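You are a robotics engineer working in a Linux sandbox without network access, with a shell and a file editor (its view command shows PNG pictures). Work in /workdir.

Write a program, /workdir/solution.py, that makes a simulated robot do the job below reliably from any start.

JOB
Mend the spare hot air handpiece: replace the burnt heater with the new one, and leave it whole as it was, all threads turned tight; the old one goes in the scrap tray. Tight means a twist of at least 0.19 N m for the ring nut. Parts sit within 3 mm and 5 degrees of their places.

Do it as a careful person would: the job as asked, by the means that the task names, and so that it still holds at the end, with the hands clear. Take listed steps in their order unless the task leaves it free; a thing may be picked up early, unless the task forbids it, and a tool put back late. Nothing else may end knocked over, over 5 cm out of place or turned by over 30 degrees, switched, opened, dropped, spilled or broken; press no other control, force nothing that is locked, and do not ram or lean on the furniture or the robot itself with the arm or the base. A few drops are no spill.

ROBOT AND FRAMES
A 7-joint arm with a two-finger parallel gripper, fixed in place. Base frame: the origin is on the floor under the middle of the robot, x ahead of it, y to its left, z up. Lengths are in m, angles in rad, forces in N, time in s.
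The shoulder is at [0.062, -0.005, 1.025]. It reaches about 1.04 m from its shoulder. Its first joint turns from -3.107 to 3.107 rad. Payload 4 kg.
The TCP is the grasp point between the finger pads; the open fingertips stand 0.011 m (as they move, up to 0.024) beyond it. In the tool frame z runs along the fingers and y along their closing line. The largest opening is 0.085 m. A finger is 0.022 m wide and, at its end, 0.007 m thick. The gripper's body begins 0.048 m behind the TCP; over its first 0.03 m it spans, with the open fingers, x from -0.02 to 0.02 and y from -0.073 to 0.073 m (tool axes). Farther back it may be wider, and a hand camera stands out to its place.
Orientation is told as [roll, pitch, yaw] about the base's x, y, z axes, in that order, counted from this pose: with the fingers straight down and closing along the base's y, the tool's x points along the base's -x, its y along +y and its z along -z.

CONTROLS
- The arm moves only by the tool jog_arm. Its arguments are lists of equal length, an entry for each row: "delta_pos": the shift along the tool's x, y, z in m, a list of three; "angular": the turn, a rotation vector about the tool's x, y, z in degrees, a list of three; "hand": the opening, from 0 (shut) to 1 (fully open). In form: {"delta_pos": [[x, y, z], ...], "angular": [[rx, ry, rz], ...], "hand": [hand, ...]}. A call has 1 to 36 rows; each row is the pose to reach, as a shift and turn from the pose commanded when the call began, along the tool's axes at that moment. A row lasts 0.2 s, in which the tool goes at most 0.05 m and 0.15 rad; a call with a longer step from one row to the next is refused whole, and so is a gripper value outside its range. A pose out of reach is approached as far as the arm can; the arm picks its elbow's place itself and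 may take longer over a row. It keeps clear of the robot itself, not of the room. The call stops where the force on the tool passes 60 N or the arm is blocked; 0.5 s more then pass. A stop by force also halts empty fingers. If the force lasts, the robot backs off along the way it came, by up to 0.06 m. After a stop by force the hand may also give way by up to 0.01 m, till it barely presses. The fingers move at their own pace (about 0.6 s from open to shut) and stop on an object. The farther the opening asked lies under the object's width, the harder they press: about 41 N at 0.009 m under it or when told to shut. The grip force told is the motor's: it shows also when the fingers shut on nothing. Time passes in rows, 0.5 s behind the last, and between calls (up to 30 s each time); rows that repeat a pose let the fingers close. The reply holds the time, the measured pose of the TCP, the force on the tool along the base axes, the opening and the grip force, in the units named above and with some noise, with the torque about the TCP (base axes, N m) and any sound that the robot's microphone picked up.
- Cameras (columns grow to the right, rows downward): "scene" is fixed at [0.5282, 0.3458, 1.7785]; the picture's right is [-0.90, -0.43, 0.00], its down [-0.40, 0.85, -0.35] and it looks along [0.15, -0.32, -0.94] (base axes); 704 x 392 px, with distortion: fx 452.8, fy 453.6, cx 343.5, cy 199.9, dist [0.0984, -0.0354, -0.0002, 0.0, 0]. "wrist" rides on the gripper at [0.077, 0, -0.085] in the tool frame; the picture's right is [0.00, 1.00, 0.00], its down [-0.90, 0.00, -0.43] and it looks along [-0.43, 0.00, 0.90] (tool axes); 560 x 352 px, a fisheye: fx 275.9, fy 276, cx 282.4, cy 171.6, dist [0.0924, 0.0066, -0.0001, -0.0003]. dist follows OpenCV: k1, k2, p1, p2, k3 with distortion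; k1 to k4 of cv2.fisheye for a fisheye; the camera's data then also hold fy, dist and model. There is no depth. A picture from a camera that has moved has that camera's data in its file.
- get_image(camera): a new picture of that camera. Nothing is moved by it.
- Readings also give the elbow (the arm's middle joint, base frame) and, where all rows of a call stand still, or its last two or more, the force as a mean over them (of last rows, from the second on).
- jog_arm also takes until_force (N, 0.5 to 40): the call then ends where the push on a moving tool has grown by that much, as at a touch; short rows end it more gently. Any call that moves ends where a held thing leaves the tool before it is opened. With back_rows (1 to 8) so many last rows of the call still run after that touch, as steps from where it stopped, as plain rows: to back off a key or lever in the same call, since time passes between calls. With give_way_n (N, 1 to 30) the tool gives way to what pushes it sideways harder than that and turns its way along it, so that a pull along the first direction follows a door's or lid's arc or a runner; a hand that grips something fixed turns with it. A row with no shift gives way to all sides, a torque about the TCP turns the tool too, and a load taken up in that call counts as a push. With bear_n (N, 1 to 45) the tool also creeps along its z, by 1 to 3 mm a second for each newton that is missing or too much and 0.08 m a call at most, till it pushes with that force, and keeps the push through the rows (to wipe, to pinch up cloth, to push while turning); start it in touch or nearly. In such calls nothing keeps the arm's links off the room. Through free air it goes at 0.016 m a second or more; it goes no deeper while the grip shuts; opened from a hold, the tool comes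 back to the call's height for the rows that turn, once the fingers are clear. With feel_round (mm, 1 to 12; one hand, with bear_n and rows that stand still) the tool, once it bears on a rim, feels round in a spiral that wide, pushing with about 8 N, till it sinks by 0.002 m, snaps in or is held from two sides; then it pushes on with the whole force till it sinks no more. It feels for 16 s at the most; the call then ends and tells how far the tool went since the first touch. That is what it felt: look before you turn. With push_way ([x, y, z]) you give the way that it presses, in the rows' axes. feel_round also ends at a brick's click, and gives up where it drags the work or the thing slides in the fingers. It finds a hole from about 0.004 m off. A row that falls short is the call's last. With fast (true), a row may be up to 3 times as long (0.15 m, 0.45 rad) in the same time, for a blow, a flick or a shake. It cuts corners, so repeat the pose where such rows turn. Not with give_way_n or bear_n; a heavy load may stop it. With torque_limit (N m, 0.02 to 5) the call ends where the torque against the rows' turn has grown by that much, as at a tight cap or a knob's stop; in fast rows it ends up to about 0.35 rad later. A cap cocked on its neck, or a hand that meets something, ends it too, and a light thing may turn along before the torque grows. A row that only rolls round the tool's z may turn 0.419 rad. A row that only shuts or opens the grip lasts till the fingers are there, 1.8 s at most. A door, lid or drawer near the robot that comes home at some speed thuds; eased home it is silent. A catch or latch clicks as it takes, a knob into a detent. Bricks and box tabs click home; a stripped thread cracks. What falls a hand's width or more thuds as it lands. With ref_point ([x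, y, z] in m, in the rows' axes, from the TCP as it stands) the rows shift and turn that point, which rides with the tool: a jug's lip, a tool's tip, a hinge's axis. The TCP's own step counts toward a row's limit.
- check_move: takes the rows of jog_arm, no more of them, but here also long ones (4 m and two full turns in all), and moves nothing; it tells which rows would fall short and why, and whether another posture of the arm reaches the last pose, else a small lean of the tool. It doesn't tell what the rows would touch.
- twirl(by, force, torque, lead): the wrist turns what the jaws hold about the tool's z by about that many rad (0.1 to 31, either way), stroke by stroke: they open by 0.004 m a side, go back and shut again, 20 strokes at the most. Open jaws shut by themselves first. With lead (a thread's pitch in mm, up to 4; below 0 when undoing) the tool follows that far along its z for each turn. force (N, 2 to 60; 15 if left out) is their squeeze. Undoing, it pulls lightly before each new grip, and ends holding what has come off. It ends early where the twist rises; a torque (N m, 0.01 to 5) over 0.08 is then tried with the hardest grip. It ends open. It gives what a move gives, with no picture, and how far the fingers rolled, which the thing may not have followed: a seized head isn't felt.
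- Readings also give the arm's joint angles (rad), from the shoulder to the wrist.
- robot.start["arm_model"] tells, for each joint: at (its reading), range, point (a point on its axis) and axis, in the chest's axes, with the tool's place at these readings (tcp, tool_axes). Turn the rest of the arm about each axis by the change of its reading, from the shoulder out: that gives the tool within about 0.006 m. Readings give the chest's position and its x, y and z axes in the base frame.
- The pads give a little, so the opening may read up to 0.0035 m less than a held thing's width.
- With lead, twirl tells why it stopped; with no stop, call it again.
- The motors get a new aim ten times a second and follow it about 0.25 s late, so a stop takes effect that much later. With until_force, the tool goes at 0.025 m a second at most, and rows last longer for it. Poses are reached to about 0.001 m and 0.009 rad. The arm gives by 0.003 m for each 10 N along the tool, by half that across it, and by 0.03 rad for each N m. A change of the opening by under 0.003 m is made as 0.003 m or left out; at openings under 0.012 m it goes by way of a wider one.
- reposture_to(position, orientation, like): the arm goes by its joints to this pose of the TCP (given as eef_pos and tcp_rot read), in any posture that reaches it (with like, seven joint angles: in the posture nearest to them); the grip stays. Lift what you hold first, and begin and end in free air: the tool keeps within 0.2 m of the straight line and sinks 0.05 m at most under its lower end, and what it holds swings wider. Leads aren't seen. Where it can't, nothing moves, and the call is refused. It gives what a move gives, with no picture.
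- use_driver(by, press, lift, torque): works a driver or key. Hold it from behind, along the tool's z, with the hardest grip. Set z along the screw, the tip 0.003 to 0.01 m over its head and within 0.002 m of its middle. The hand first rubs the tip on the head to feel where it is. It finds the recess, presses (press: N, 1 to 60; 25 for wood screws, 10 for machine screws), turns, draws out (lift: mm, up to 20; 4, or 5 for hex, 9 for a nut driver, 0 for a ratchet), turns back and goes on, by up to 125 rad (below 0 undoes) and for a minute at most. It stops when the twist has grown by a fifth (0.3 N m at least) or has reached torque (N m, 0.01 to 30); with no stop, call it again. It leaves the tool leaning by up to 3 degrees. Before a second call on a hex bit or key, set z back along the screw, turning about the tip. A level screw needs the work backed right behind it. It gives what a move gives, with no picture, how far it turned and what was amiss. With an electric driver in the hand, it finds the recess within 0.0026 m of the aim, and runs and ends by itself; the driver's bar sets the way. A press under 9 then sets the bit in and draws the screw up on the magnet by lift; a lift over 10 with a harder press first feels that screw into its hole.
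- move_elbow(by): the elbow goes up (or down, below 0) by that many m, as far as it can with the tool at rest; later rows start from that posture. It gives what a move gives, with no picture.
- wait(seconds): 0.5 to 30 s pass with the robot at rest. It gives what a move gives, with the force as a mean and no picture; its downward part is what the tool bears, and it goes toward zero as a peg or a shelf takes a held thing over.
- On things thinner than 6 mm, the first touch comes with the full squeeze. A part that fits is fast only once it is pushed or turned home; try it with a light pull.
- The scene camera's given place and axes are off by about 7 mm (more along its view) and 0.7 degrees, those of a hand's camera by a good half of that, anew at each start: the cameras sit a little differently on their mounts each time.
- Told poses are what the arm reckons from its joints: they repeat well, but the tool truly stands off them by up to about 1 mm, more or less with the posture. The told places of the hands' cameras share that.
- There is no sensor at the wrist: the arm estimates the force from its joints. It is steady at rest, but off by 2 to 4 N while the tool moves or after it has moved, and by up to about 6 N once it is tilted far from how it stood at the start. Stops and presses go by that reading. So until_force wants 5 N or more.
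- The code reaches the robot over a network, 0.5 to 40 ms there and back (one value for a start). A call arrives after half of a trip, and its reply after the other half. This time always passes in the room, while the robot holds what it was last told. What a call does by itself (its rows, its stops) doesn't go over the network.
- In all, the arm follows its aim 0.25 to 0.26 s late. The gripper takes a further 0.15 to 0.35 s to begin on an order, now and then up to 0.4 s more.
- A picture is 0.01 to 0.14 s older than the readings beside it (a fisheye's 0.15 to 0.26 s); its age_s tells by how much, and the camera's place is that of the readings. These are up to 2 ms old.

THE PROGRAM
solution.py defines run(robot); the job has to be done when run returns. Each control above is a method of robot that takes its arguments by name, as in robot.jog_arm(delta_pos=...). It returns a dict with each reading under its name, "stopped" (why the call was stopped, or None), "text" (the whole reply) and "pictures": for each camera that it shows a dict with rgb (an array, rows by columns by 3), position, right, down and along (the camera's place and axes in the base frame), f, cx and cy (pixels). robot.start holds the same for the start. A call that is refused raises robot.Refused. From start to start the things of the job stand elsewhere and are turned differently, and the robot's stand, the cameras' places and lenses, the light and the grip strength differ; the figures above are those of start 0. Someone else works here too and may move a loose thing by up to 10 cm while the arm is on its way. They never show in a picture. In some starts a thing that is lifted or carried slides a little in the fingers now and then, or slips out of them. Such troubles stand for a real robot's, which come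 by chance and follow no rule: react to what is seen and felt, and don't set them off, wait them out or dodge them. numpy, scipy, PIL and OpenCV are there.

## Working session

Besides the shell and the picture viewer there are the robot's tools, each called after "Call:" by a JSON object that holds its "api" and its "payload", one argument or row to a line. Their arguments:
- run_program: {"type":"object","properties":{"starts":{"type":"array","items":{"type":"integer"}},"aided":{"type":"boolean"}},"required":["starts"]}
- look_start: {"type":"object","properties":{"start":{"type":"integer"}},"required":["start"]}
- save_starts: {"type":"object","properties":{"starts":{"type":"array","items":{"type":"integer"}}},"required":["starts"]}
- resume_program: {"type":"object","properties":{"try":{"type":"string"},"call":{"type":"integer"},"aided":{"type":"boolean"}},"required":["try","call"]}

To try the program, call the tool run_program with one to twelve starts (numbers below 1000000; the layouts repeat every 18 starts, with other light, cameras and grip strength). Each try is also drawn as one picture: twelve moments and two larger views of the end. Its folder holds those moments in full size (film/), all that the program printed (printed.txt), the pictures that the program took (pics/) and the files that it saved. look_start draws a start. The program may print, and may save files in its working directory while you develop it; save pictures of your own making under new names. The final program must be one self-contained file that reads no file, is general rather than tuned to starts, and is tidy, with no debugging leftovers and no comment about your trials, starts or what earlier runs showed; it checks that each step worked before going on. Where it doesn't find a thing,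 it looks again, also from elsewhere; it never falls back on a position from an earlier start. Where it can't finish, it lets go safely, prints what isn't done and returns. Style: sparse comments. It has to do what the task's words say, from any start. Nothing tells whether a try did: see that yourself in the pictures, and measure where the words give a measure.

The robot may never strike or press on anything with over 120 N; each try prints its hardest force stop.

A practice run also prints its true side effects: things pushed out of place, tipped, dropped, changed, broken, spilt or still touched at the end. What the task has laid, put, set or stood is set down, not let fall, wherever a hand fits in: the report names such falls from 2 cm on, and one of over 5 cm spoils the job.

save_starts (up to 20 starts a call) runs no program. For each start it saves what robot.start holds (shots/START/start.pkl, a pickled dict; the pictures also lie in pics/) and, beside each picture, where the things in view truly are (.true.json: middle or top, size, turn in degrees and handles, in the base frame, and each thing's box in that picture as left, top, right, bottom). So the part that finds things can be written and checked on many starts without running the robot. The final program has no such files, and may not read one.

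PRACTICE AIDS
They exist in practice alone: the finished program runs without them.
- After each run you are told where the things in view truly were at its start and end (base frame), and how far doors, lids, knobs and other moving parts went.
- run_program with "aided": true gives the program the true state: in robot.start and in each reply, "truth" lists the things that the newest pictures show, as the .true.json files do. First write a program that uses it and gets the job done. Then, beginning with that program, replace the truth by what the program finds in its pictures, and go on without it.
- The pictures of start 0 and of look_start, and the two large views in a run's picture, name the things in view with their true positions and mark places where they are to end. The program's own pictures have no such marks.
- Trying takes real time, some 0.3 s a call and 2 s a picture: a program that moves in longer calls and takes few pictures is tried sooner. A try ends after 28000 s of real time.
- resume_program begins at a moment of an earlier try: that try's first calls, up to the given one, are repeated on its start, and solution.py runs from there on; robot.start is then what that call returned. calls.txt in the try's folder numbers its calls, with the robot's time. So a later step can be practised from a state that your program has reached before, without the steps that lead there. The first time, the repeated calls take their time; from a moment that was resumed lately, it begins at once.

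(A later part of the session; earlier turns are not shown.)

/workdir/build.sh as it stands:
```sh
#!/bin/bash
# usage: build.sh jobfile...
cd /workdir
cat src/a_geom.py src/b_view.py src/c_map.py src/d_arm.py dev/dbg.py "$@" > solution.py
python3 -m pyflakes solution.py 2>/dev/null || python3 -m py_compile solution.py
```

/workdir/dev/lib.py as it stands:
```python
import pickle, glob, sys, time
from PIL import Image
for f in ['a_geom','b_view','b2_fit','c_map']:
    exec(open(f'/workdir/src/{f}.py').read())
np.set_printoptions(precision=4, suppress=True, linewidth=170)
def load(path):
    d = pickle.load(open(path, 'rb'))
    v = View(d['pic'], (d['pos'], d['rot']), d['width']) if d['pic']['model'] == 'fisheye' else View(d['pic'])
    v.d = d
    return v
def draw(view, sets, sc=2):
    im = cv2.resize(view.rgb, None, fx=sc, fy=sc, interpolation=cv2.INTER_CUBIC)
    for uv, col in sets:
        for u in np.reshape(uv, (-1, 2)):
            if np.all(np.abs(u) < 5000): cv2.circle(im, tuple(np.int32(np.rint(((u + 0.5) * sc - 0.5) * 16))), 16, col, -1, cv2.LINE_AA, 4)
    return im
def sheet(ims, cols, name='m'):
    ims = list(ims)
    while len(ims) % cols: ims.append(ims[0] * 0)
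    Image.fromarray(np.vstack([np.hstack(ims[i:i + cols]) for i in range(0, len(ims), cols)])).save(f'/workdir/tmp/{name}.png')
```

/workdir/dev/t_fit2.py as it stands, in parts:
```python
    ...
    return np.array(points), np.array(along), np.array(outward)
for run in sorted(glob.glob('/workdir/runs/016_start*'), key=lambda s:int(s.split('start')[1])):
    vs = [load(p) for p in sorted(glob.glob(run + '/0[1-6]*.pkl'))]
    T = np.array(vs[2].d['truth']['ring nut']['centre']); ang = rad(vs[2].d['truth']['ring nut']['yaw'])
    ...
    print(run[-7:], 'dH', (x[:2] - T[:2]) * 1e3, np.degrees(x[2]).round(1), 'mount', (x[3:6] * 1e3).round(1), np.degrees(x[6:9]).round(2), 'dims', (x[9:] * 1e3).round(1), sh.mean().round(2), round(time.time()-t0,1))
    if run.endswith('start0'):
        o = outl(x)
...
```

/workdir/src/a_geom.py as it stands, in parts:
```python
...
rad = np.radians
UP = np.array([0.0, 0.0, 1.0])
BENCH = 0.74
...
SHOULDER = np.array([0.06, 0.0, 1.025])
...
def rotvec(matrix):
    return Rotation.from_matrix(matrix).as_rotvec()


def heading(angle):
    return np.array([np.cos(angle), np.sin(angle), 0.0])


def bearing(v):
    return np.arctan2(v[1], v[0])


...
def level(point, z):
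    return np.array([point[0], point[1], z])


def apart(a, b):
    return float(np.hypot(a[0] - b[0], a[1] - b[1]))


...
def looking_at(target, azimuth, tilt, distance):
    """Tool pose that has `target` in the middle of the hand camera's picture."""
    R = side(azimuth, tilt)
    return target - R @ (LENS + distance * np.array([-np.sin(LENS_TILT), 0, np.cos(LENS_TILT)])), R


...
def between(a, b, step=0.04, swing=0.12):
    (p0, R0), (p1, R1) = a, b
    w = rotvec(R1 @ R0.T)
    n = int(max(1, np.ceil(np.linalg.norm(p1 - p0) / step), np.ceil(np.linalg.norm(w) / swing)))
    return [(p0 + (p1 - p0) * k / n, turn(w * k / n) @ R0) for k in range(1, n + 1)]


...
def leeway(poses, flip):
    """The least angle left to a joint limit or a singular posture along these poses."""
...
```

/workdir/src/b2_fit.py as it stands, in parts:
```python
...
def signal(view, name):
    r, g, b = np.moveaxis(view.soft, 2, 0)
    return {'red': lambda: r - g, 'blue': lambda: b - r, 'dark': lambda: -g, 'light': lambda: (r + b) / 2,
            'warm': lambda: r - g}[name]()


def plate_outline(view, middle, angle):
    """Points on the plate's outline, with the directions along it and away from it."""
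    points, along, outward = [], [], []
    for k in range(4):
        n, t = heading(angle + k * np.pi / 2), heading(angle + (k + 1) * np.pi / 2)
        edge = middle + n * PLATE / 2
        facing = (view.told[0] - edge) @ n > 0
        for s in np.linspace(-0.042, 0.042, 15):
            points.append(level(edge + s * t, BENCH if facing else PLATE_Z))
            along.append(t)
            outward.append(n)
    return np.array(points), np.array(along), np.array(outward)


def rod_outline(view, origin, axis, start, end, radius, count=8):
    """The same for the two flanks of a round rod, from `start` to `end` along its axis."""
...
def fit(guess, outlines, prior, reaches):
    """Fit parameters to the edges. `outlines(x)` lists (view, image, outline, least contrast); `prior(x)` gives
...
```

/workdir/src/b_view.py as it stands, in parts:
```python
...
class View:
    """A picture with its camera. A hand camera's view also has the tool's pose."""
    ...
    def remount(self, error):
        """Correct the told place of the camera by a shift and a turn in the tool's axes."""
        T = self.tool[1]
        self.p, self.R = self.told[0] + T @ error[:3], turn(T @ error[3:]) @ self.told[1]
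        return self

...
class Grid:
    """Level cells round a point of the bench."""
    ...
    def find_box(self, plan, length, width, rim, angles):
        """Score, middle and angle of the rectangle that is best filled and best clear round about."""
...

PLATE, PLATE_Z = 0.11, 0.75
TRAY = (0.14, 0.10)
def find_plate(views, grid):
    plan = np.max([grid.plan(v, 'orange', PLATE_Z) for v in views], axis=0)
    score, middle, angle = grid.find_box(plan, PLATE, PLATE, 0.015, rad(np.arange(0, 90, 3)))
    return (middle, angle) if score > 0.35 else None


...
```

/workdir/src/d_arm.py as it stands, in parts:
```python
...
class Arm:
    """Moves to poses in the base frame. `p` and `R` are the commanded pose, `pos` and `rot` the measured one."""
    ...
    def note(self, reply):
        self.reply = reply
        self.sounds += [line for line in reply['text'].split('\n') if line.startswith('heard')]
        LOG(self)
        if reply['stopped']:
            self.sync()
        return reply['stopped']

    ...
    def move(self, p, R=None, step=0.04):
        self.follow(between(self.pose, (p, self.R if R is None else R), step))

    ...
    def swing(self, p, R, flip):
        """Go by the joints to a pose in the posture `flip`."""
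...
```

View /workdir/tmp/m.png

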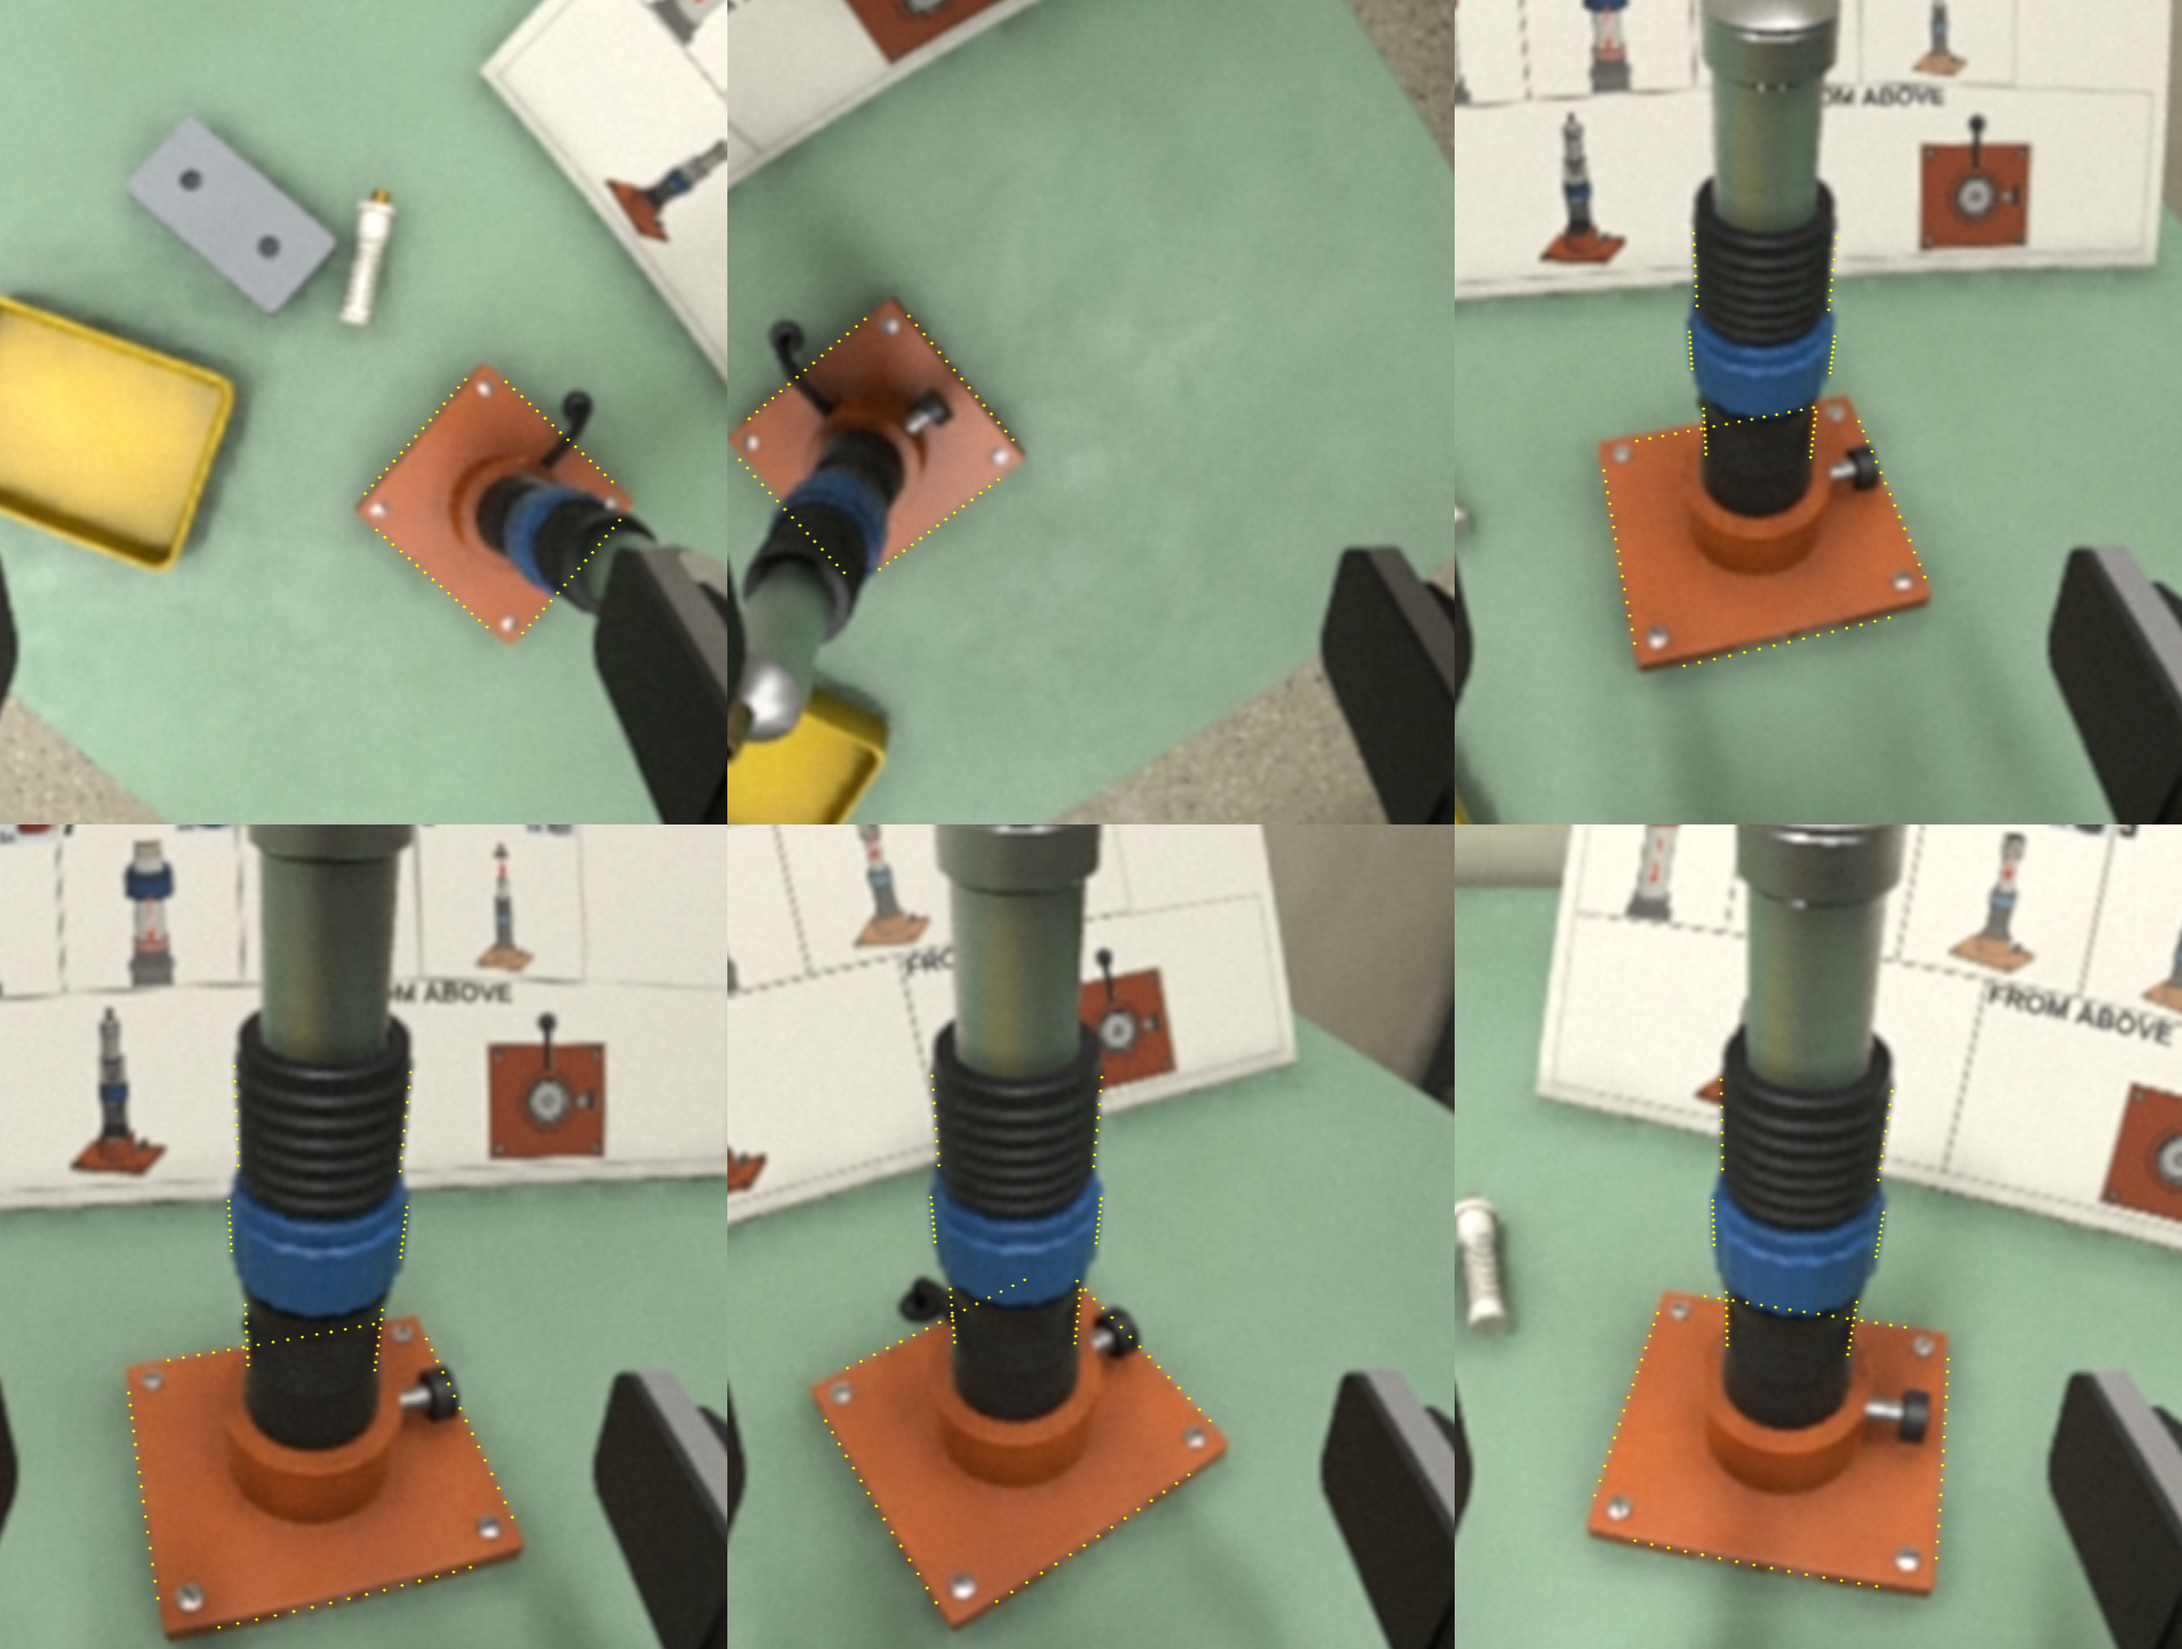

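```bash
cd /workdir && sed -i 's#src/b_view.py src/c_map.py#src/b_view.py src/b2_fit.py src/c_map.py#' build.sh && cat > dev/e3.py <<'EOF'

def run(robot):
    a = Arm(robot)
    def look(n):
        if n in ('v0','v2'): a.look(name='x'+n)
        a.note(robot.wait(seconds=0.5)); a.look(name=n)
    v = View(robot.start['pictures']['scene'])
    H, yaw = find_plate([v], Grid([0.5, 0], 0.75, 0.005))
    az = bearing(H - SHOULDER); out, left = heading(az), heading(az + np.pi / 2)
    p, R = looking_at(H + 0.07 * left + 0.02 * out, az + np.pi, rad(25), 0.43)
    a.swing(p, R, 1); look('v0')
    p, R = looking_at(H - 0.03 * left - 0.09 * out, az + rad(130), rad(5), 0.42)
    print(leeway(between(a.pose, (p, R)), 1), p); a.move(p, R); look('v1')
    p, R = looking_at(level(H, 0.84), az + rad(125), rad(65), 0.26)
    q = level(p, 1.08)
    a.swing(q, R, -1); a.move(p); look('v2')
    p, R = looking_at(level(H, 0.86), az + rad(125), rad(75), 0.18)
    a.move(p, R); look('v3')
    p, R = looking_at(level(H, 0.86), az + rad(105), rad(70), 0.19)
    a.move(p, R); look('v4')
    p, R = looking_at(level(H, 0.86), az + rad(150), rad(70), 0.19)
    a.move(p, R); look('v5')
EOF
./build.sh dev/e3.py
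```

```text
(no output)
```

Call:
{"api": "run_program", "payload": {
  "starts": [1,8,12,14,5,28],
  "aided": true
}}

```text
start 1: the program ran to its end; ended at 30 s after 21 calls; force stops 0; side effects: none; picture: runs/017_start1/film.png
truly, at the start (base frame, m): steel barrel middle [0.595, -0.093, 0.896], turned -135.0 degrees; heat guard middle [0.595, -0.093, 0.879], turned -135.0 degrees; new heater middle [0.673, -0.174, 0.749], turned 5.0 degrees; ring nut middle [0.595, -0.093, 0.849], turned -135.0 degrees; air nozzle middle [0.595, -0.093, 0.953], turned -135.0 degrees; scrap top [0.629, 0.098, 0.744], turned -128.0 degrees
truly, at the end (base frame, m): steel barrel middle [0.595, -0.093, 0.896], turned -135.0 degrees; heat guard middle [0.595, -0.093, 0.879], turned -135.0 degrees; new heater middle [0.673, -0.174, 0.749], turned 5.0 degrees; ring nut middle [0.595, -0.093, 0.849], turned -135.0 degrees; air nozzle middle [0.595, -0.093, 0.953], turned -135.0 degrees; scrap top [0.629, 0.098, 0.744], turned -128.0 degrees; scrap tray middle [0.629, 0.098, 0.755], turned -128.0 degrees; heater stand middle [0.75, 0.035, 0.748], turned -135.0 degrees; leaflet middle [0.755, -0.358, 0.873], turned -139.0 degrees
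0.6516813916096404 [ 0.53631926 -0.167125    1.04201478]

start 8: the program ran to its end; ended at 30 s after 21 calls; force stops 0; side effects: none; picture: runs/017_start8/film.png
truly, at the start (base frame, m): steel barrel middle [0.63, -0.057, 0.896], turned -135.0 degrees; heat guard middle [0.63, -0.057, 0.879], turned -135.0 degrees; new heater middle [0.595, -0.125, 0.755], turned -173.0 degrees; ring nut middle [0.63, -0.057, 0.849], turned -135.0 degrees; air nozzle middle [0.63, -0.057, 0.953], turned -135.0 degrees; scrap top [0.708, 0.141, 0.744], turned -132.0 degrees
truly, at the end (base frame, m): steel barrel middle [0.63, -0.057, 0.896], turned -135.0 degrees; heat guard middle [0.63, -0.057, 0.879], turned -135.0 degrees; new heater middle [0.595, -0.125, 0.755], turned -173.0 degrees; ring nut middle [0.63, -0.057, 0.849], turned -135.0 degrees; air nozzle middle [0.63, -0.057, 0.953], turned -135.0 degrees; scrap top [0.708, 0.141, 0.744], turned -132.0 degrees; scrap tray middle [0.708, 0.141, 0.755], turned -132.0 degrees; heater stand middle [0.786, 0.07, 0.748], turned -135.0 degrees; leaflet middle [0.807, -0.28, 0.873], turned -147.0 degrees
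0.6456785669544995 [ 0.56560387 -0.14477122  1.04201478]

start 12: the program ran to its end; ended at 33 s after 21 calls; force stops 0; side effects: none; picture: runs/017_start12/film.png
truly, at the start (base frame, m): steel barrel middle [0.665, 0.12, 0.896], turned -135.0 degrees; heat guard middle [0.665, 0.12, 0.879], turned -135.0 degrees; new heater middle [0.542, 0.184, 0.749], turned -145.0 degrees; ring nut middle [0.665, 0.12, 0.849], turned -135.0 degrees; air nozzle middle [0.665, 0.12, 0.953], turned -135.0 degrees; scrap top [0.642, 0.274, 0.744], turned -144.0 degrees
truly, at the end (base frame, m): steel barrel middle [0.665, 0.12, 0.896], turned -135.0 degrees; heat guard middle [0.665, 0.12, 0.879], turned -135.0 degrees; ring nut middle [0.665, 0.12, 0.849], turned -135.0 degrees; air nozzle middle [0.665, 0.12, 0.953], turned -135.0 degrees; scrap top [0.642, 0.274, 0.744], turned -144.0 degrees; scrap tray middle [0.642, 0.274, 0.755], turned -144.0 degrees; heater stand middle [0.821, 0.247, 0.748], turned -135.0 degrees; leaflet middle [0.84, -0.099, 0.873], turned -130.0 degrees
0.5287955401861828 [0.6465353  0.01473434 1.04201478]

start 14: the program ran to its end; ended at 36 s after 21 calls; force stops 0; side effects: none; picture: runs/017_start14/film.png
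truly, at the start (base frame, m): steel barrel middle [0.355, -0.436, 0.896], turned 180.0 degrees; heat guard middle [0.355, -0.436, 0.879], turned 180.0 degrees; new heater middle [0.411, -0.561, 0.749], turned -38.0 degrees; ring nut middle [0.355, -0.436, 0.849], turned 180.0 degrees; air nozzle middle [0.355, -0.436, 0.953], turned 180.0 degrees; scrap top [0.563, -0.322, 0.744], turned 144.0 degrees
truly, at the end (base frame, m): steel barrel middle [0.355, -0.436, 0.896], turned 180.0 degrees; heat guard middle [0.355, -0.436, 0.879], turned 180.0 degrees; new heater middle [0.411, -0.561, 0.749], turned -38.0 degrees; ring nut middle [0.355, -0.436, 0.849], turned 180.0 degrees; air nozzle middle [0.355, -0.436, 0.953], turned 180.0 degrees; scrap top [0.563, -0.322, 0.744], turned 144.0 degrees; scrap tray middle [0.563, -0.322, 0.755], turned 144.0 degrees; heater stand middle [0.555, -0.456, 0.748], turned 180.0 degrees; leaflet middle [0.358, -0.762, 0.873], turned -180.0 degrees
0.6506265865459068 [ 0.26858345 -0.45816555  1.04201478]

start 5: the program ran to its end; ended at 32 s after 21 calls; force stops 0; side effects: none; picture: runs/017_start5/film.png
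truly, at the start (base frame, m): steel barrel middle [0.665, 0.049, 0.896], turned -135.0 degrees; heat guard middle [0.665, 0.049, 0.879], turned -135.0 degrees; new heater middle [0.798, 0.07, 0.749], turned 57.0 degrees; ring nut middle [0.665, 0.049, 0.849], turned -135.0 degrees; air nozzle middle [0.665, 0.049, 0.953], turned -135.0 degrees; scrap top [0.711, 0.221, 0.744], turned -140.0 degrees
truly, at the end (base frame, m): steel barrel middle [0.665, 0.049, 0.896], turned -135.0 degrees; heat guard middle [0.665, 0.049, 0.879], turned -135.0 degrees; new heater middle [0.798, 0.07, 0.749], turned 57.0 degrees; ring nut middle [0.665, 0.049, 0.849], turned -135.0 degrees; air nozzle middle [0.665, 0.049, 0.953], turned -135.0 degrees; scrap top [0.711, 0.221, 0.744], turned -140.0 degrees; scrap tray middle [0.711, 0.221, 0.755], turned -140.0 degrees; heater stand middle [0.821, 0.176, 0.748], turned -135.0 degrees; leaflet middle [0.896, -0.082, 0.873], turned -140.0 degrees
0.5782420958780154 [ 0.62187166 -0.04735069  1.04201478]

start 28: the program ran to its end; ended at 31 s after 21 calls; force stops 0; side effects: none; picture: runs/017_start28/film.png
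truly, at the start (base frame, m): steel barrel middle [0.63, -0.057, 0.896], turned -135.0 degrees; heat guard middle [0.63, -0.057, 0.879], turned -135.0 degrees; new heater middle [0.863, -0.02, 0.749], turned -100.0 degrees; ring nut middle [0.63, -0.057, 0.849], turned -135.0 degrees; air nozzle middle [0.63, -0.057, 0.953], turned -135.0 degrees; scrap top [0.653, 0.157, 0.744], turned -143.0 degrees
truly, at the end (base frame, m): steel barrel middle [0.63, -0.057, 0.896], turned -135.0 degrees; heat guard middle [0.63, -0.057, 0.879], turned -135.0 degrees; new heater middle [0.863, -0.02, 0.749], turned -100.0 degrees; ring nut middle [0.63, -0.057, 0.849], turned -135.0 degrees; air nozzle middle [0.63, -0.057, 0.953], turned -135.0 degrees; scrap top [0.653, 0.157, 0.744], turned -143.0 degrees; scrap tray middle [0.653, 0.157, 0.755], turned -143.0 degrees; heater stand middle [0.786, 0.07, 0.748], turned -135.0 degrees; leaflet middle [0.843, -0.252, 0.873], turned -134.0 degrees
0.6406653635223143 [ 0.57372006 -0.12651187  1.04201478]
```

```bash
cd /workdir && python3 - <<'EOF'
exec(open('/workdir/dev/lib.py').read())
for run in sorted(glob.glob('/workdir/runs/017_start*')):
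    for n in ('v0','v2'):
        a=load(glob.glob(f'{run}/*_x{n}.pkl')[0]); b=load(glob.glob(f'{run}/*_{n}.pkl')[0])
        sh,_=cv2.phaseCorrelate(a.soft[20:200,100:460,1].copy(), b.soft[20:200,100:460,1].copy())
        print(run[-8:], n, np.round(sh,2), (a.p-b.p)*1e3, np.degrees(rotvec(a.R@b.R.T)), a.d['pic'].get('age_s'), b.d['pic'].get('age_s'), a.tool[1].T@(a.p-a.tool[0]), a.focal, a.middle)
EOF
sed -i "s#016_start#017_start#; s#run + '/0\[1-6\]\*.pkl'#run + '/*_v?.pkl'#; s#endswith('start0')#endswith('start8')#" dev/t_fit2.py; python3 dev/t_fit2.py
```

```text
7_start1 v0 [-0.11 -0.  ] [ 0.   0.1 -0.1] [-0.017   0.0071  0.0086] 0.217 0.221 [ 0.0772 -0.0006 -0.0849] [275.9 276. ] [282.4 171.6]
7_start1 v2 [ 1.25 -1.02] [-0.3  0.3 -0.8] [-0.2017 -0.0856 -0.0816] 0.212 0.193 [ 0.0774 -0.0004 -0.085 ] [275.9 276. ] [282.4 171.6]
_start12 v0 [ 0.11 -0.02] [ 0.1 -0.1 -0.1] [ 0.0155  0.0214 -0.0175] 0.227 0.234 [ 0.0766 -0.0007 -0.0854] [275.9 276. ] [282.4 171.6]
_start12 v2 [ 1.08 -1.  ] [-0.5  0.3 -0.8] [-0.1332 -0.104  -0.0549] 0.236 0.21 [ 0.0771  0.0001 -0.0855] [275.9 276. ] [282.4 171.6]
_start14 v0 [-0.04 -0.13] [ 0.1  0.  -0.1] [-0.0009  0.0092  0.008 ] 0.234 0.251 [ 0.077  -0.0007 -0.0852] [275.9 276. ] [282.4 171.6]
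_start14 v2 [ 0.9  -2.92] [ 0.6  0.6 -0.5] [-0.1816  0.0913  0.0219] 0.226 0.243 [ 0.0773 -0.0005 -0.0854] [275.9 276. ] [282.4 171.6]
_start28 v0 [-0.28  0.15] [ 0.   0.3 -0.1] [0.0124 0.0224 0.0343] 0.172 0.172 [ 0.0769 -0.0006 -0.085 ] [275.9 276. ] [282.4 171.6]
_start28 v2 [-0.21 -1.26] [ 0.   0.4 -0.8] [-0.1675 -0.0755  0.0017] 0.19 0.189 [ 0.0775 -0.0005 -0.0848] [275.9 276. ] [282.4 171.6]
7_start5 v0 [-0.57 -0.5 ] [ 0.  -0.1  0.2] [ 0.0137 -0.0227  0.2759] 0.233 0.234 [ 0.0773 -0.     -0.0848] [275.9 276. ] [282.4 171.6]
7_start5 v2 [ 1.15 -1.21] [ 0.1  0.3 -0.8] [-0.1878 -0.0873 -0.0418] 0.226 0.217 [ 0.077  -0.0003 -0.0848] [275.9 276. ] [282.4 171.6]
7_start8 v0 [0.04 0.03] [ 0.   0.2 -0.5] [-0.0119  0.0437  0.0289] 0.244 0.233 [ 0.0768  0.0005 -0.0848] [275.9 276. ] [282.4 171.6]
7_start8 v2 [ 0.5  -1.77] [-0.1  0.5 -0.4] [-0.1709 -0.0836 -0.0081] 0.24 0.229 [ 0.0775  0.0005 -0.0843] [275.9 276. ] [282.4 171.6]
_start1 dH [0.1804 0.2617] -135.2 mount [ 3.6 -0.9 -8.4] [-0.47  0.53  0.25] dims [-0.2  0.5  0.8 -0.9  2.1  0.2  0.6 -0.7] 0.91 1.7
_start5 dH [-0.0942  0.5114] -135.0 mount [ 1.1  3.3 -5.3] [0.12 0.19 0.  ] dims [ 0.1  0.4  0.8 -1.4  2.9  0.   0.5 -0.8] 0.9 1.6
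_start8 dH [ 0.2665 -0.6549] -135.2 mount [ 1.1 -1.7 -6.6] [-0.41  0.09  0.09] dims [ 0.1  0.6  0.1 -1.4  2.7  0.2  0.6 -0.8] 0.9 1.9
start12 dH [-0.205   0.1649] -135.2 mount [ 1.2  1.1 -7.7] [-0.11  0.24  0.47] dims [ 0.4  0.3  0.2 -1.9  4.   0.   0.5 -0.9] 0.93 2.4
start14 dH [0.0134 0.2623] 179.8 mount [-0.8 -2.6  0. ] [-0.13  0.73  0.31] dims [-0.6  0.2  0.3 -1.2  3.3  0.1  0.5 -0.8] 0.9 2.0
start28 dH [ 0.0794 -0.183 ] -135.3 mount [-3.1  1.2  7.6] [-0.54  0.06 -0.03] dims [ 0.9  1.3  1.3 -0.4  1.6  0.3  0.7 -0.7] 0.9 1.9
```

View /workdir/tmp/m.png

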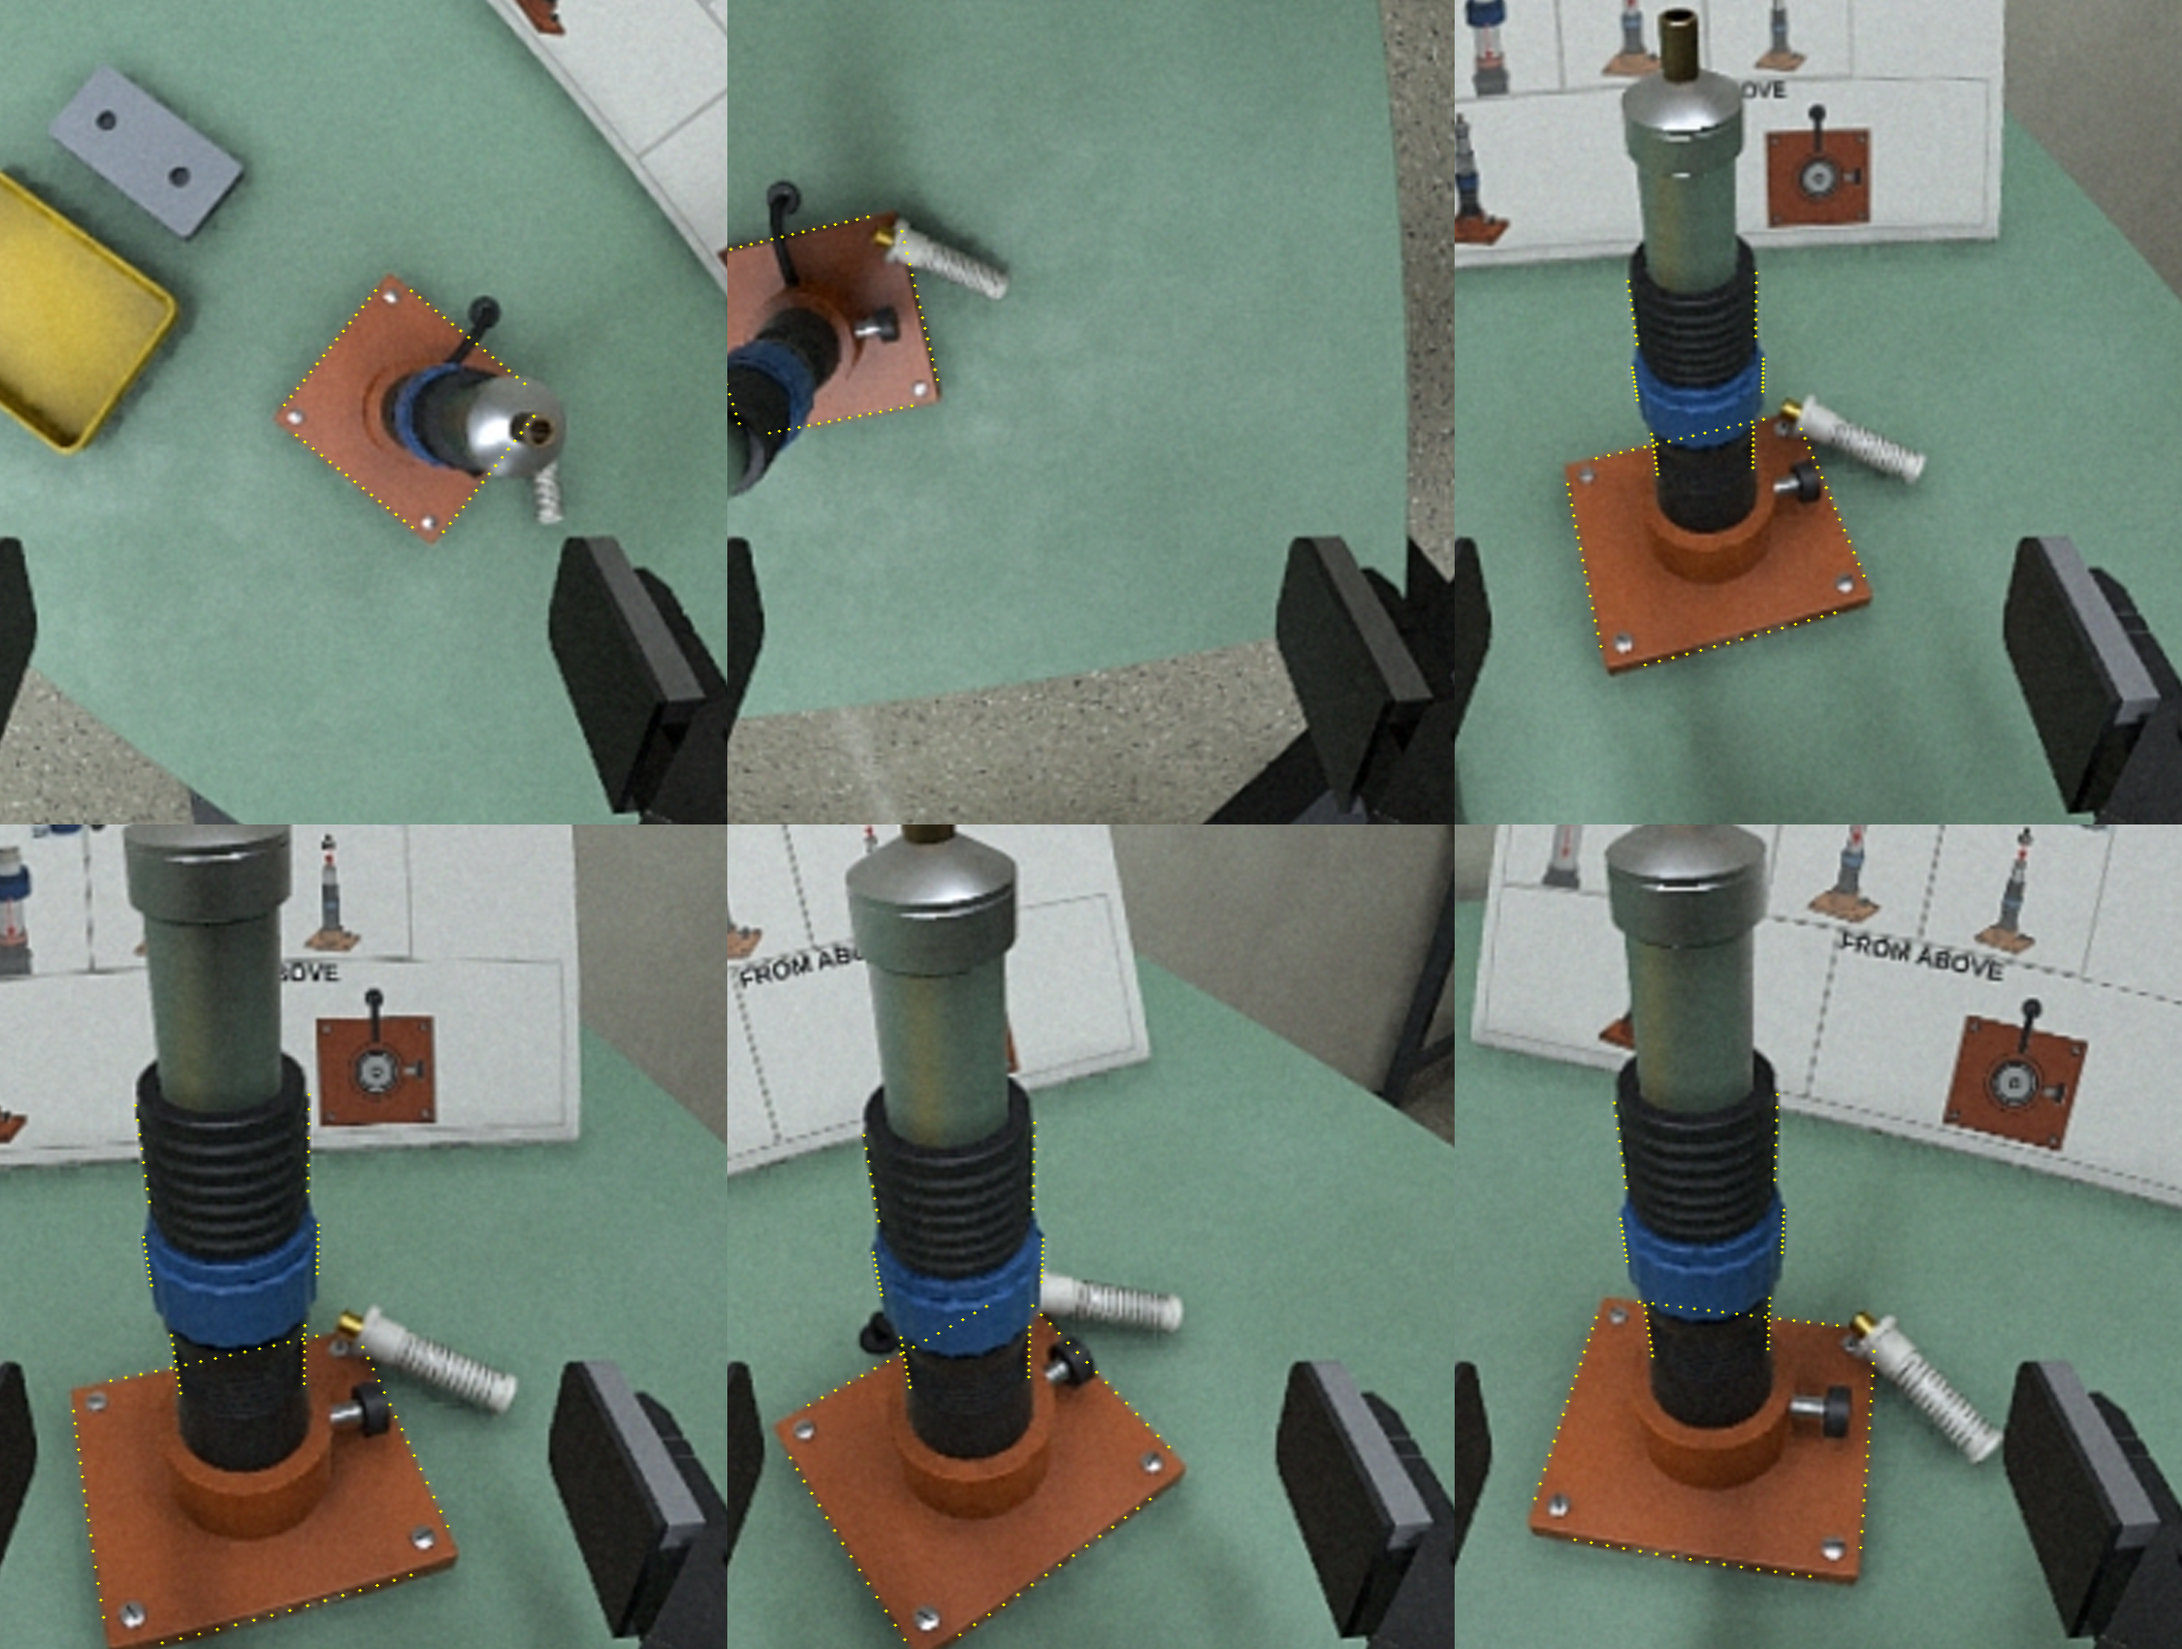

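```bash
cd /workdir && python3 - <<'EOF'
s=open('src/b2_fit.py').read()
s=s.replace('''        edge = middle + n * PLATE / 2
        facing = (view.told[0] - edge) @ n > 0
        for s in np.linspace(-0.042, 0.042, 15):''','''        edge = middle + n * PLATE[k % 2] / 2
        facing = (view.told[0] - edge) @ n > 0
        for s in np.linspace(-0.04, 0.04, 15):''')
s+='''

def handpiece_outlines(view, images, middle, angle):
    found = [(view, images['red'], plate_outline(view, middle, angle), 5)]
    if view.R[2, 2] < -0.9 and apart(view.p, middle) < 0.1 and view.p[2] > 1.08:
        return found
    foot = level(middle, 0)
    return found + [(view, images['blue'], rod_outline(view, foot, UP, 0.840, 0.856, 0.0212), 5),
                    (view, images['dark'], rod_outline(view, foot, UP, 0.866, 0.892, 0.0186), 5),
                    (view, images['dark'], rod_outline(view, foot, UP, 0.795, 0.820, 0.0182), 3)]


def fit_handpiece(views, middle, angle):
    """The handpiece's axis and turn, the hand camera's error on its mount, and how well they agree."""
    images = [{name: signal(view, name) for name in ('red', 'blue', 'dark')} for view in views]

    def outlines(x):
        return [outline for view, image in zip(views, images)
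                for outline in handpiece_outlines(view.remount(x[3:]), image, level(x[:2], BENCH), x[2])]

    def prior(x):
        return x[3:] / [0.004, 0.004, 0.008, 0.01, 0.01, 0.01]

    x, shares = max((fit(np.r_[middle[:2], angle + quarter, np.zeros(6)], outlines, prior, (18, 12, 7, 3, 2))
                     for quarter in (0, np.pi / 2)), key=lambda found: found[1].mean())
    return level(x[:2], BENCH), x[2], x[3:], shares.mean()
'''
open('src/b2_fit.py','w').write(s)
s=open('src/b_view.py').read()
s=s.replace("PLATE, PLATE_Z = 0.11, 0.75","PLATE, PLATE_Z = (0.1105, 0.1005), 0.746")
s=s.replace("grid.find_box(plan, PLATE, PLATE, 0.015, rad(np.arange(0, 90, 3)))","grid.find_box(plan, *PLATE, 0.015, rad(np.arange(0, 180, 4)))")
open('src/b_view.py','w').write(s)
EOF
cat > dev/t_fit.py <<'EOF'
exec(open('/workdir/dev/lib.py').read())
for run in sorted(glob.glob('/workdir/runs/017_start*'), key=lambda s:int(s.split('start')[1])):
    vs = [load(p) for p in sorted(glob.glob(run + '/*_v?.pkl'))]
    T = np.array(vs[2].d['truth']['ring nut']['centre'])
    H, ang = find_plate(vs[:2], Grid(T + [0.02,0.02,0], 0.12, 0.002))
    print(run[-7:], (H-T)[:2]*1e3, np.degrees(ang))
    for sel in ([0,1,2,3,4,5],[0,1,2,4,5],[0,1,2,5],[2,4,5]):
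      for PLATE_Z in (0.746,0.748):
        t0=time.time()
        h, a, m, sh = fit_handpiece([vs[i] for i in sel], H, ang)
        print('   ', sel, PLATE_Z, 'dH', ((h - T)[:2] * 1e3).round(2), np.degrees(a).round(1), 'mount', (m[:3] * 1e3).round(1), np.degrees(m[3:]).round(2), sh.round(2), round(time.time()-t0,1))
EOF
python3 dev/t_fit.py
```

```text
_start1 [-2.  4.] 44.0
    [0, 1, 2, 3, 4, 5] 0.746 dH [1.25 1.03] 44.8 mount [ 0.  -2.3 -9.8] [-0.48  1.    0.14] 0.81 2.3
    [0, 1, 2, 3, 4, 5] 0.748 dH [1.44 0.97] 45.0 mount [ 3.8 -2.6 -9.5] [-0.49  0.55  0.07] 0.89 2.2
    [0, 1, 2, 4, 5] 0.746 dH [1.19 0.97] 44.8 mount [ 0.6 -2.1 -9.8] [-0.51  0.94  0.23] 0.81 2.0
    [0, 1, 2, 4, 5] 0.748 dH [1.34 0.91] 44.9 mount [ 4.  -2.4 -9.4] [-0.52  0.51  0.14] 0.89 1.8
    [0, 1, 2, 5] 0.746 dH [1.55 1.47] 44.8 mount [ 0.9 -2.8 -9.7] [-0.53  0.9   0.25] 0.82 1.4
    [0, 1, 2, 5] 0.748 dH [1.58 1.07] 44.9 mount [ 3.9 -2.6 -9.2] [-0.5   0.53  0.16] 0.9 1.5
    [2, 4, 5] 0.746 dH [1.05 0.77] 44.9 mount [ 2.2 -2.5 -7.3] [-0.58  0.36  0.06] 0.87 1.4
    [2, 4, 5] 0.748 dH [1.29 0.86] 44.9 mount [ 4.7 -2.8 -8.2] [-0.6   0.22  0.05] 0.9 1.4
_start5 [2. 2.] 44.0
    [0, 1, 2, 3, 4, 5] 0.746 dH [0.75 1.55] 45.0 mount [-5.   2.4 -7.4] [0.17 1.02 0.02] 0.81 2.6
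    [0, 1, 2, 3, 4, 5] 0.748 dH [0.96 1.47] 45.1 mount [-1.5  2.2 -7.1] [ 0.16  0.59 -0.05] 0.89 2.4
    [0, 1, 2, 4, 5] 0.746 dH [0.73 1.53] 44.9 mount [-4.6  2.4 -7.2] [0.14 0.96 0.08] 0.82 1.9
    [0, 1, 2, 4, 5] 0.748 dH [0.92 1.45] 45.0 mount [-1.4  2.2 -6.8] [ 0.14  0.55 -0.  ] 0.89 1.9
    [0, 1, 2, 5] 0.746 dH [1.04 2.27] 45.0 mount [-4.   1.5 -7. ] [0.11 0.87 0.11] 0.84 1.5
    [0, 1, 2, 5] 0.748 dH [0.92 1.5 ] 45.0 mount [-1.4  2.2 -6.6] [0.12 0.54 0.08] 0.91 1.6
    [2, 4, 5] 0.746 dH [0.44 1.15] 45.1 mount [-2.9  2.5 -5.1] [ 0.16  0.38 -0.13] 0.87 1.2
    [2, 4, 5] 0.748 dH [0.49 1.07] 45.1 mount [-0.6  2.6 -6.1] [ 0.19  0.3  -0.15] 0.9 1.3
_start8 [2. 0.] 44.0
    [0, 1, 2, 3, 4, 5] 0.746 dH [ 0.36 -1.04] 44.8 mount [-2.2 -1.2 -7.9] [-0.36  0.52  0.17] 0.84 2.4
    [0, 1, 2, 3, 4, 5] 0.748 dH [ 0.55 -1.2 ] 44.9 mount [ 1.5 -1.6 -7.3] [-0.41  0.06  0.07] 0.9 2.4
    [0, 1, 2, 4, 5] 0.746 dH [ 0.33 -1.18] 44.7 mount [-2.1 -1.3 -8. ] [-0.44  0.52  0.24] 0.84 2.0
    [0, 1, 2, 4, 5] 0.748 dH [ 0.51 -1.31] 44.8 mount [ 1.4 -1.7 -7.4] [-0.47  0.08  0.13] 0.9 1.9
    [0, 1, 2, 5] 0.746 dH [ 0.26 -0.56] 44.7 mount [-2.4 -2.  -8.3] [-0.53  0.53  0.27] 0.87 1.5
    [0, 1, 2, 5] 0.748 dH [ 0.22 -1.16] 44.7 mount [ 0.6 -1.7 -7.8] [-0.52  0.16  0.2 ] 0.9 1.6
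    [2, 4, 5] 0.746 dH [ 0.52 -1.19] 45.1 mount [ 0.2 -1.2 -5.5] [-0.21 -0.14 -0.06] 0.9 1.3
    [2, 4, 5] 0.748 dH [ 0.67 -1.2 ] 45.2 mount [ 2.6 -1.3 -6.4] [-0.21 -0.25 -0.08] 0.91 1.3
start12 [0. 0.] 44.0
    [0, 1, 2, 3, 4, 5] 0.746 dH [-0.02  0.35] 44.7 mount [ -5.5   1.3 -10.2] [-0.06  1.13  0.63] 0.84 2.3
    [0, 1, 2, 3, 4, 5] 0.748 dH [0.15 0.27] 44.8 mount [-2.   1.1 -9.6] [-0.08  0.69  0.6 ] 0.89 2.3
    [0, 1, 2, 4, 5] 0.746 dH [-0.05  0.33] 44.5 mount [-5.2  1.2 -9.9] [-0.13  1.07  0.71] 0.85 1.9
    [0, 1, 2, 4, 5] 0.748 dH [0.1  0.26] 44.7 mount [-2.   1.  -9.4] [-0.13  0.66  0.65] 0.9 1.9
    [0, 1, 2, 5] 0.746 dH [0.07 0.28] 44.6 mount [-4.4  1.3 -9.8] [-0.15  1.    0.82] 0.89 1.4
    [0, 1, 2, 5] 0.748 dH [ 0.17 -0.13] 44.7 mount [-1.7  1.6 -9.2] [-0.13  0.64  0.75] 0.91 1.5
    [2, 4, 5] 0.746 dH [-0.26  0.01] 44.6 mount [-2.3  1.1 -7.2] [-0.17  0.23  0.56] 0.91 1.3
    [2, 4, 5] 0.748 dH [-0.33 -0.04] 44.6 mount [ 0.2  1.2 -8.2] [-0.18  0.1   0.56] 0.92 1.3
start14 [-2.  2.] 0.0
    [0, 1, 2, 3, 4, 5] 0.746 dH [0.17 0.13] -0.1 mount [-4.  -2.9 -1.4] [-0.03  1.12  0.1 ] 0.86 2.2
    [0, 1, 2, 3, 4, 5] 0.748 dH [ 0.47 -0.14] -0.1 mount [-1.4 -3.5 -1.4] [-0.12  0.86  0.07] 0.87 2.3
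    [0, 1, 2, 4, 5] 0.746 dH [0.14 0.17] -0.2 mount [-4.  -2.8 -1.4] [-0.08  1.13  0.18] 0.86 1.8
    [0, 1, 2, 4, 5] 0.748 dH [ 0.43 -0.08] -0.2 mount [-1.7 -3.5 -1.4] [-0.16  0.89  0.16] 0.88 1.9
    [0, 1, 2, 5] 0.746 dH [0.14 0.37] -0.3 mount [-4.4 -2.9 -1.7] [-0.16  1.17  0.26] 0.87 1.5
    [0, 1, 2, 5] 0.748 dH [ 0.3  -0.08] -0.2 mount [-2.3 -3.3 -1.5] [-0.16  0.97  0.18] 0.89 1.4
    [2, 4, 5] 0.746 dH [0.44 0.02] 0.2 mount [-1.6 -2.6  0.6] [0.12 0.46 0.06] 0.9 1.1
    [2, 4, 5] 0.748 dH [ 0.65 -0.03] 0.2 mount [ 1.1 -2.9 -0.2] [0.1  0.28 0.07] 0.91 1.2
start28 [4. 4.] 48.00000000000001
    [0, 1, 2, 3, 4, 5] 0.746 dH [ 0.32 -0.06] 44.5 mount [-9.6  0.5  8.5] [-0.65  0.74 -0.03] 0.86 2.3
    [0, 1, 2, 3, 4, 5] 0.748 dH [ 0.63 -0.15] 44.6 mount [-7.   0.1  8.6] [-0.71  0.45 -0.09] 0.9 2.2
    [0, 1, 2, 4, 5] 0.746 dH [ 0.18 -0.17] 44.4 mount [-9.2  0.6  8.6] [-0.72  0.66  0.05] 0.87 1.8
    [0, 1, 2, 4, 5] 0.748 dH [ 0.51 -0.21] 44.6 mount [-6.9  0.2  8.8] [-0.74  0.41 -0.03] 0.91 1.7
    [0, 1, 2, 5] 0.746 dH [-0.34  0.18] 44.4 mount [-9.9  0.4  8.1] [-0.79  0.71  0.09] 0.9 1.5
    [0, 1, 2, 5] 0.748 dH [-0.07 -0.2 ] 44.5 mount [-7.8  0.5  8.3] [-0.79  0.48  0.04] 0.91 1.4
    [2, 4, 5] 0.746 dH [0.89 0.16] 45.1 mount [-7.8  1.2 10.1] [-0.2   0.24 -0.26] 0.9 1.3
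    [2, 4, 5] 0.748 dH [1.07 0.12] 45.2 mount [-5.7  1.1  9. ] [-0.2   0.19 -0.28] 0.92 1.3
```

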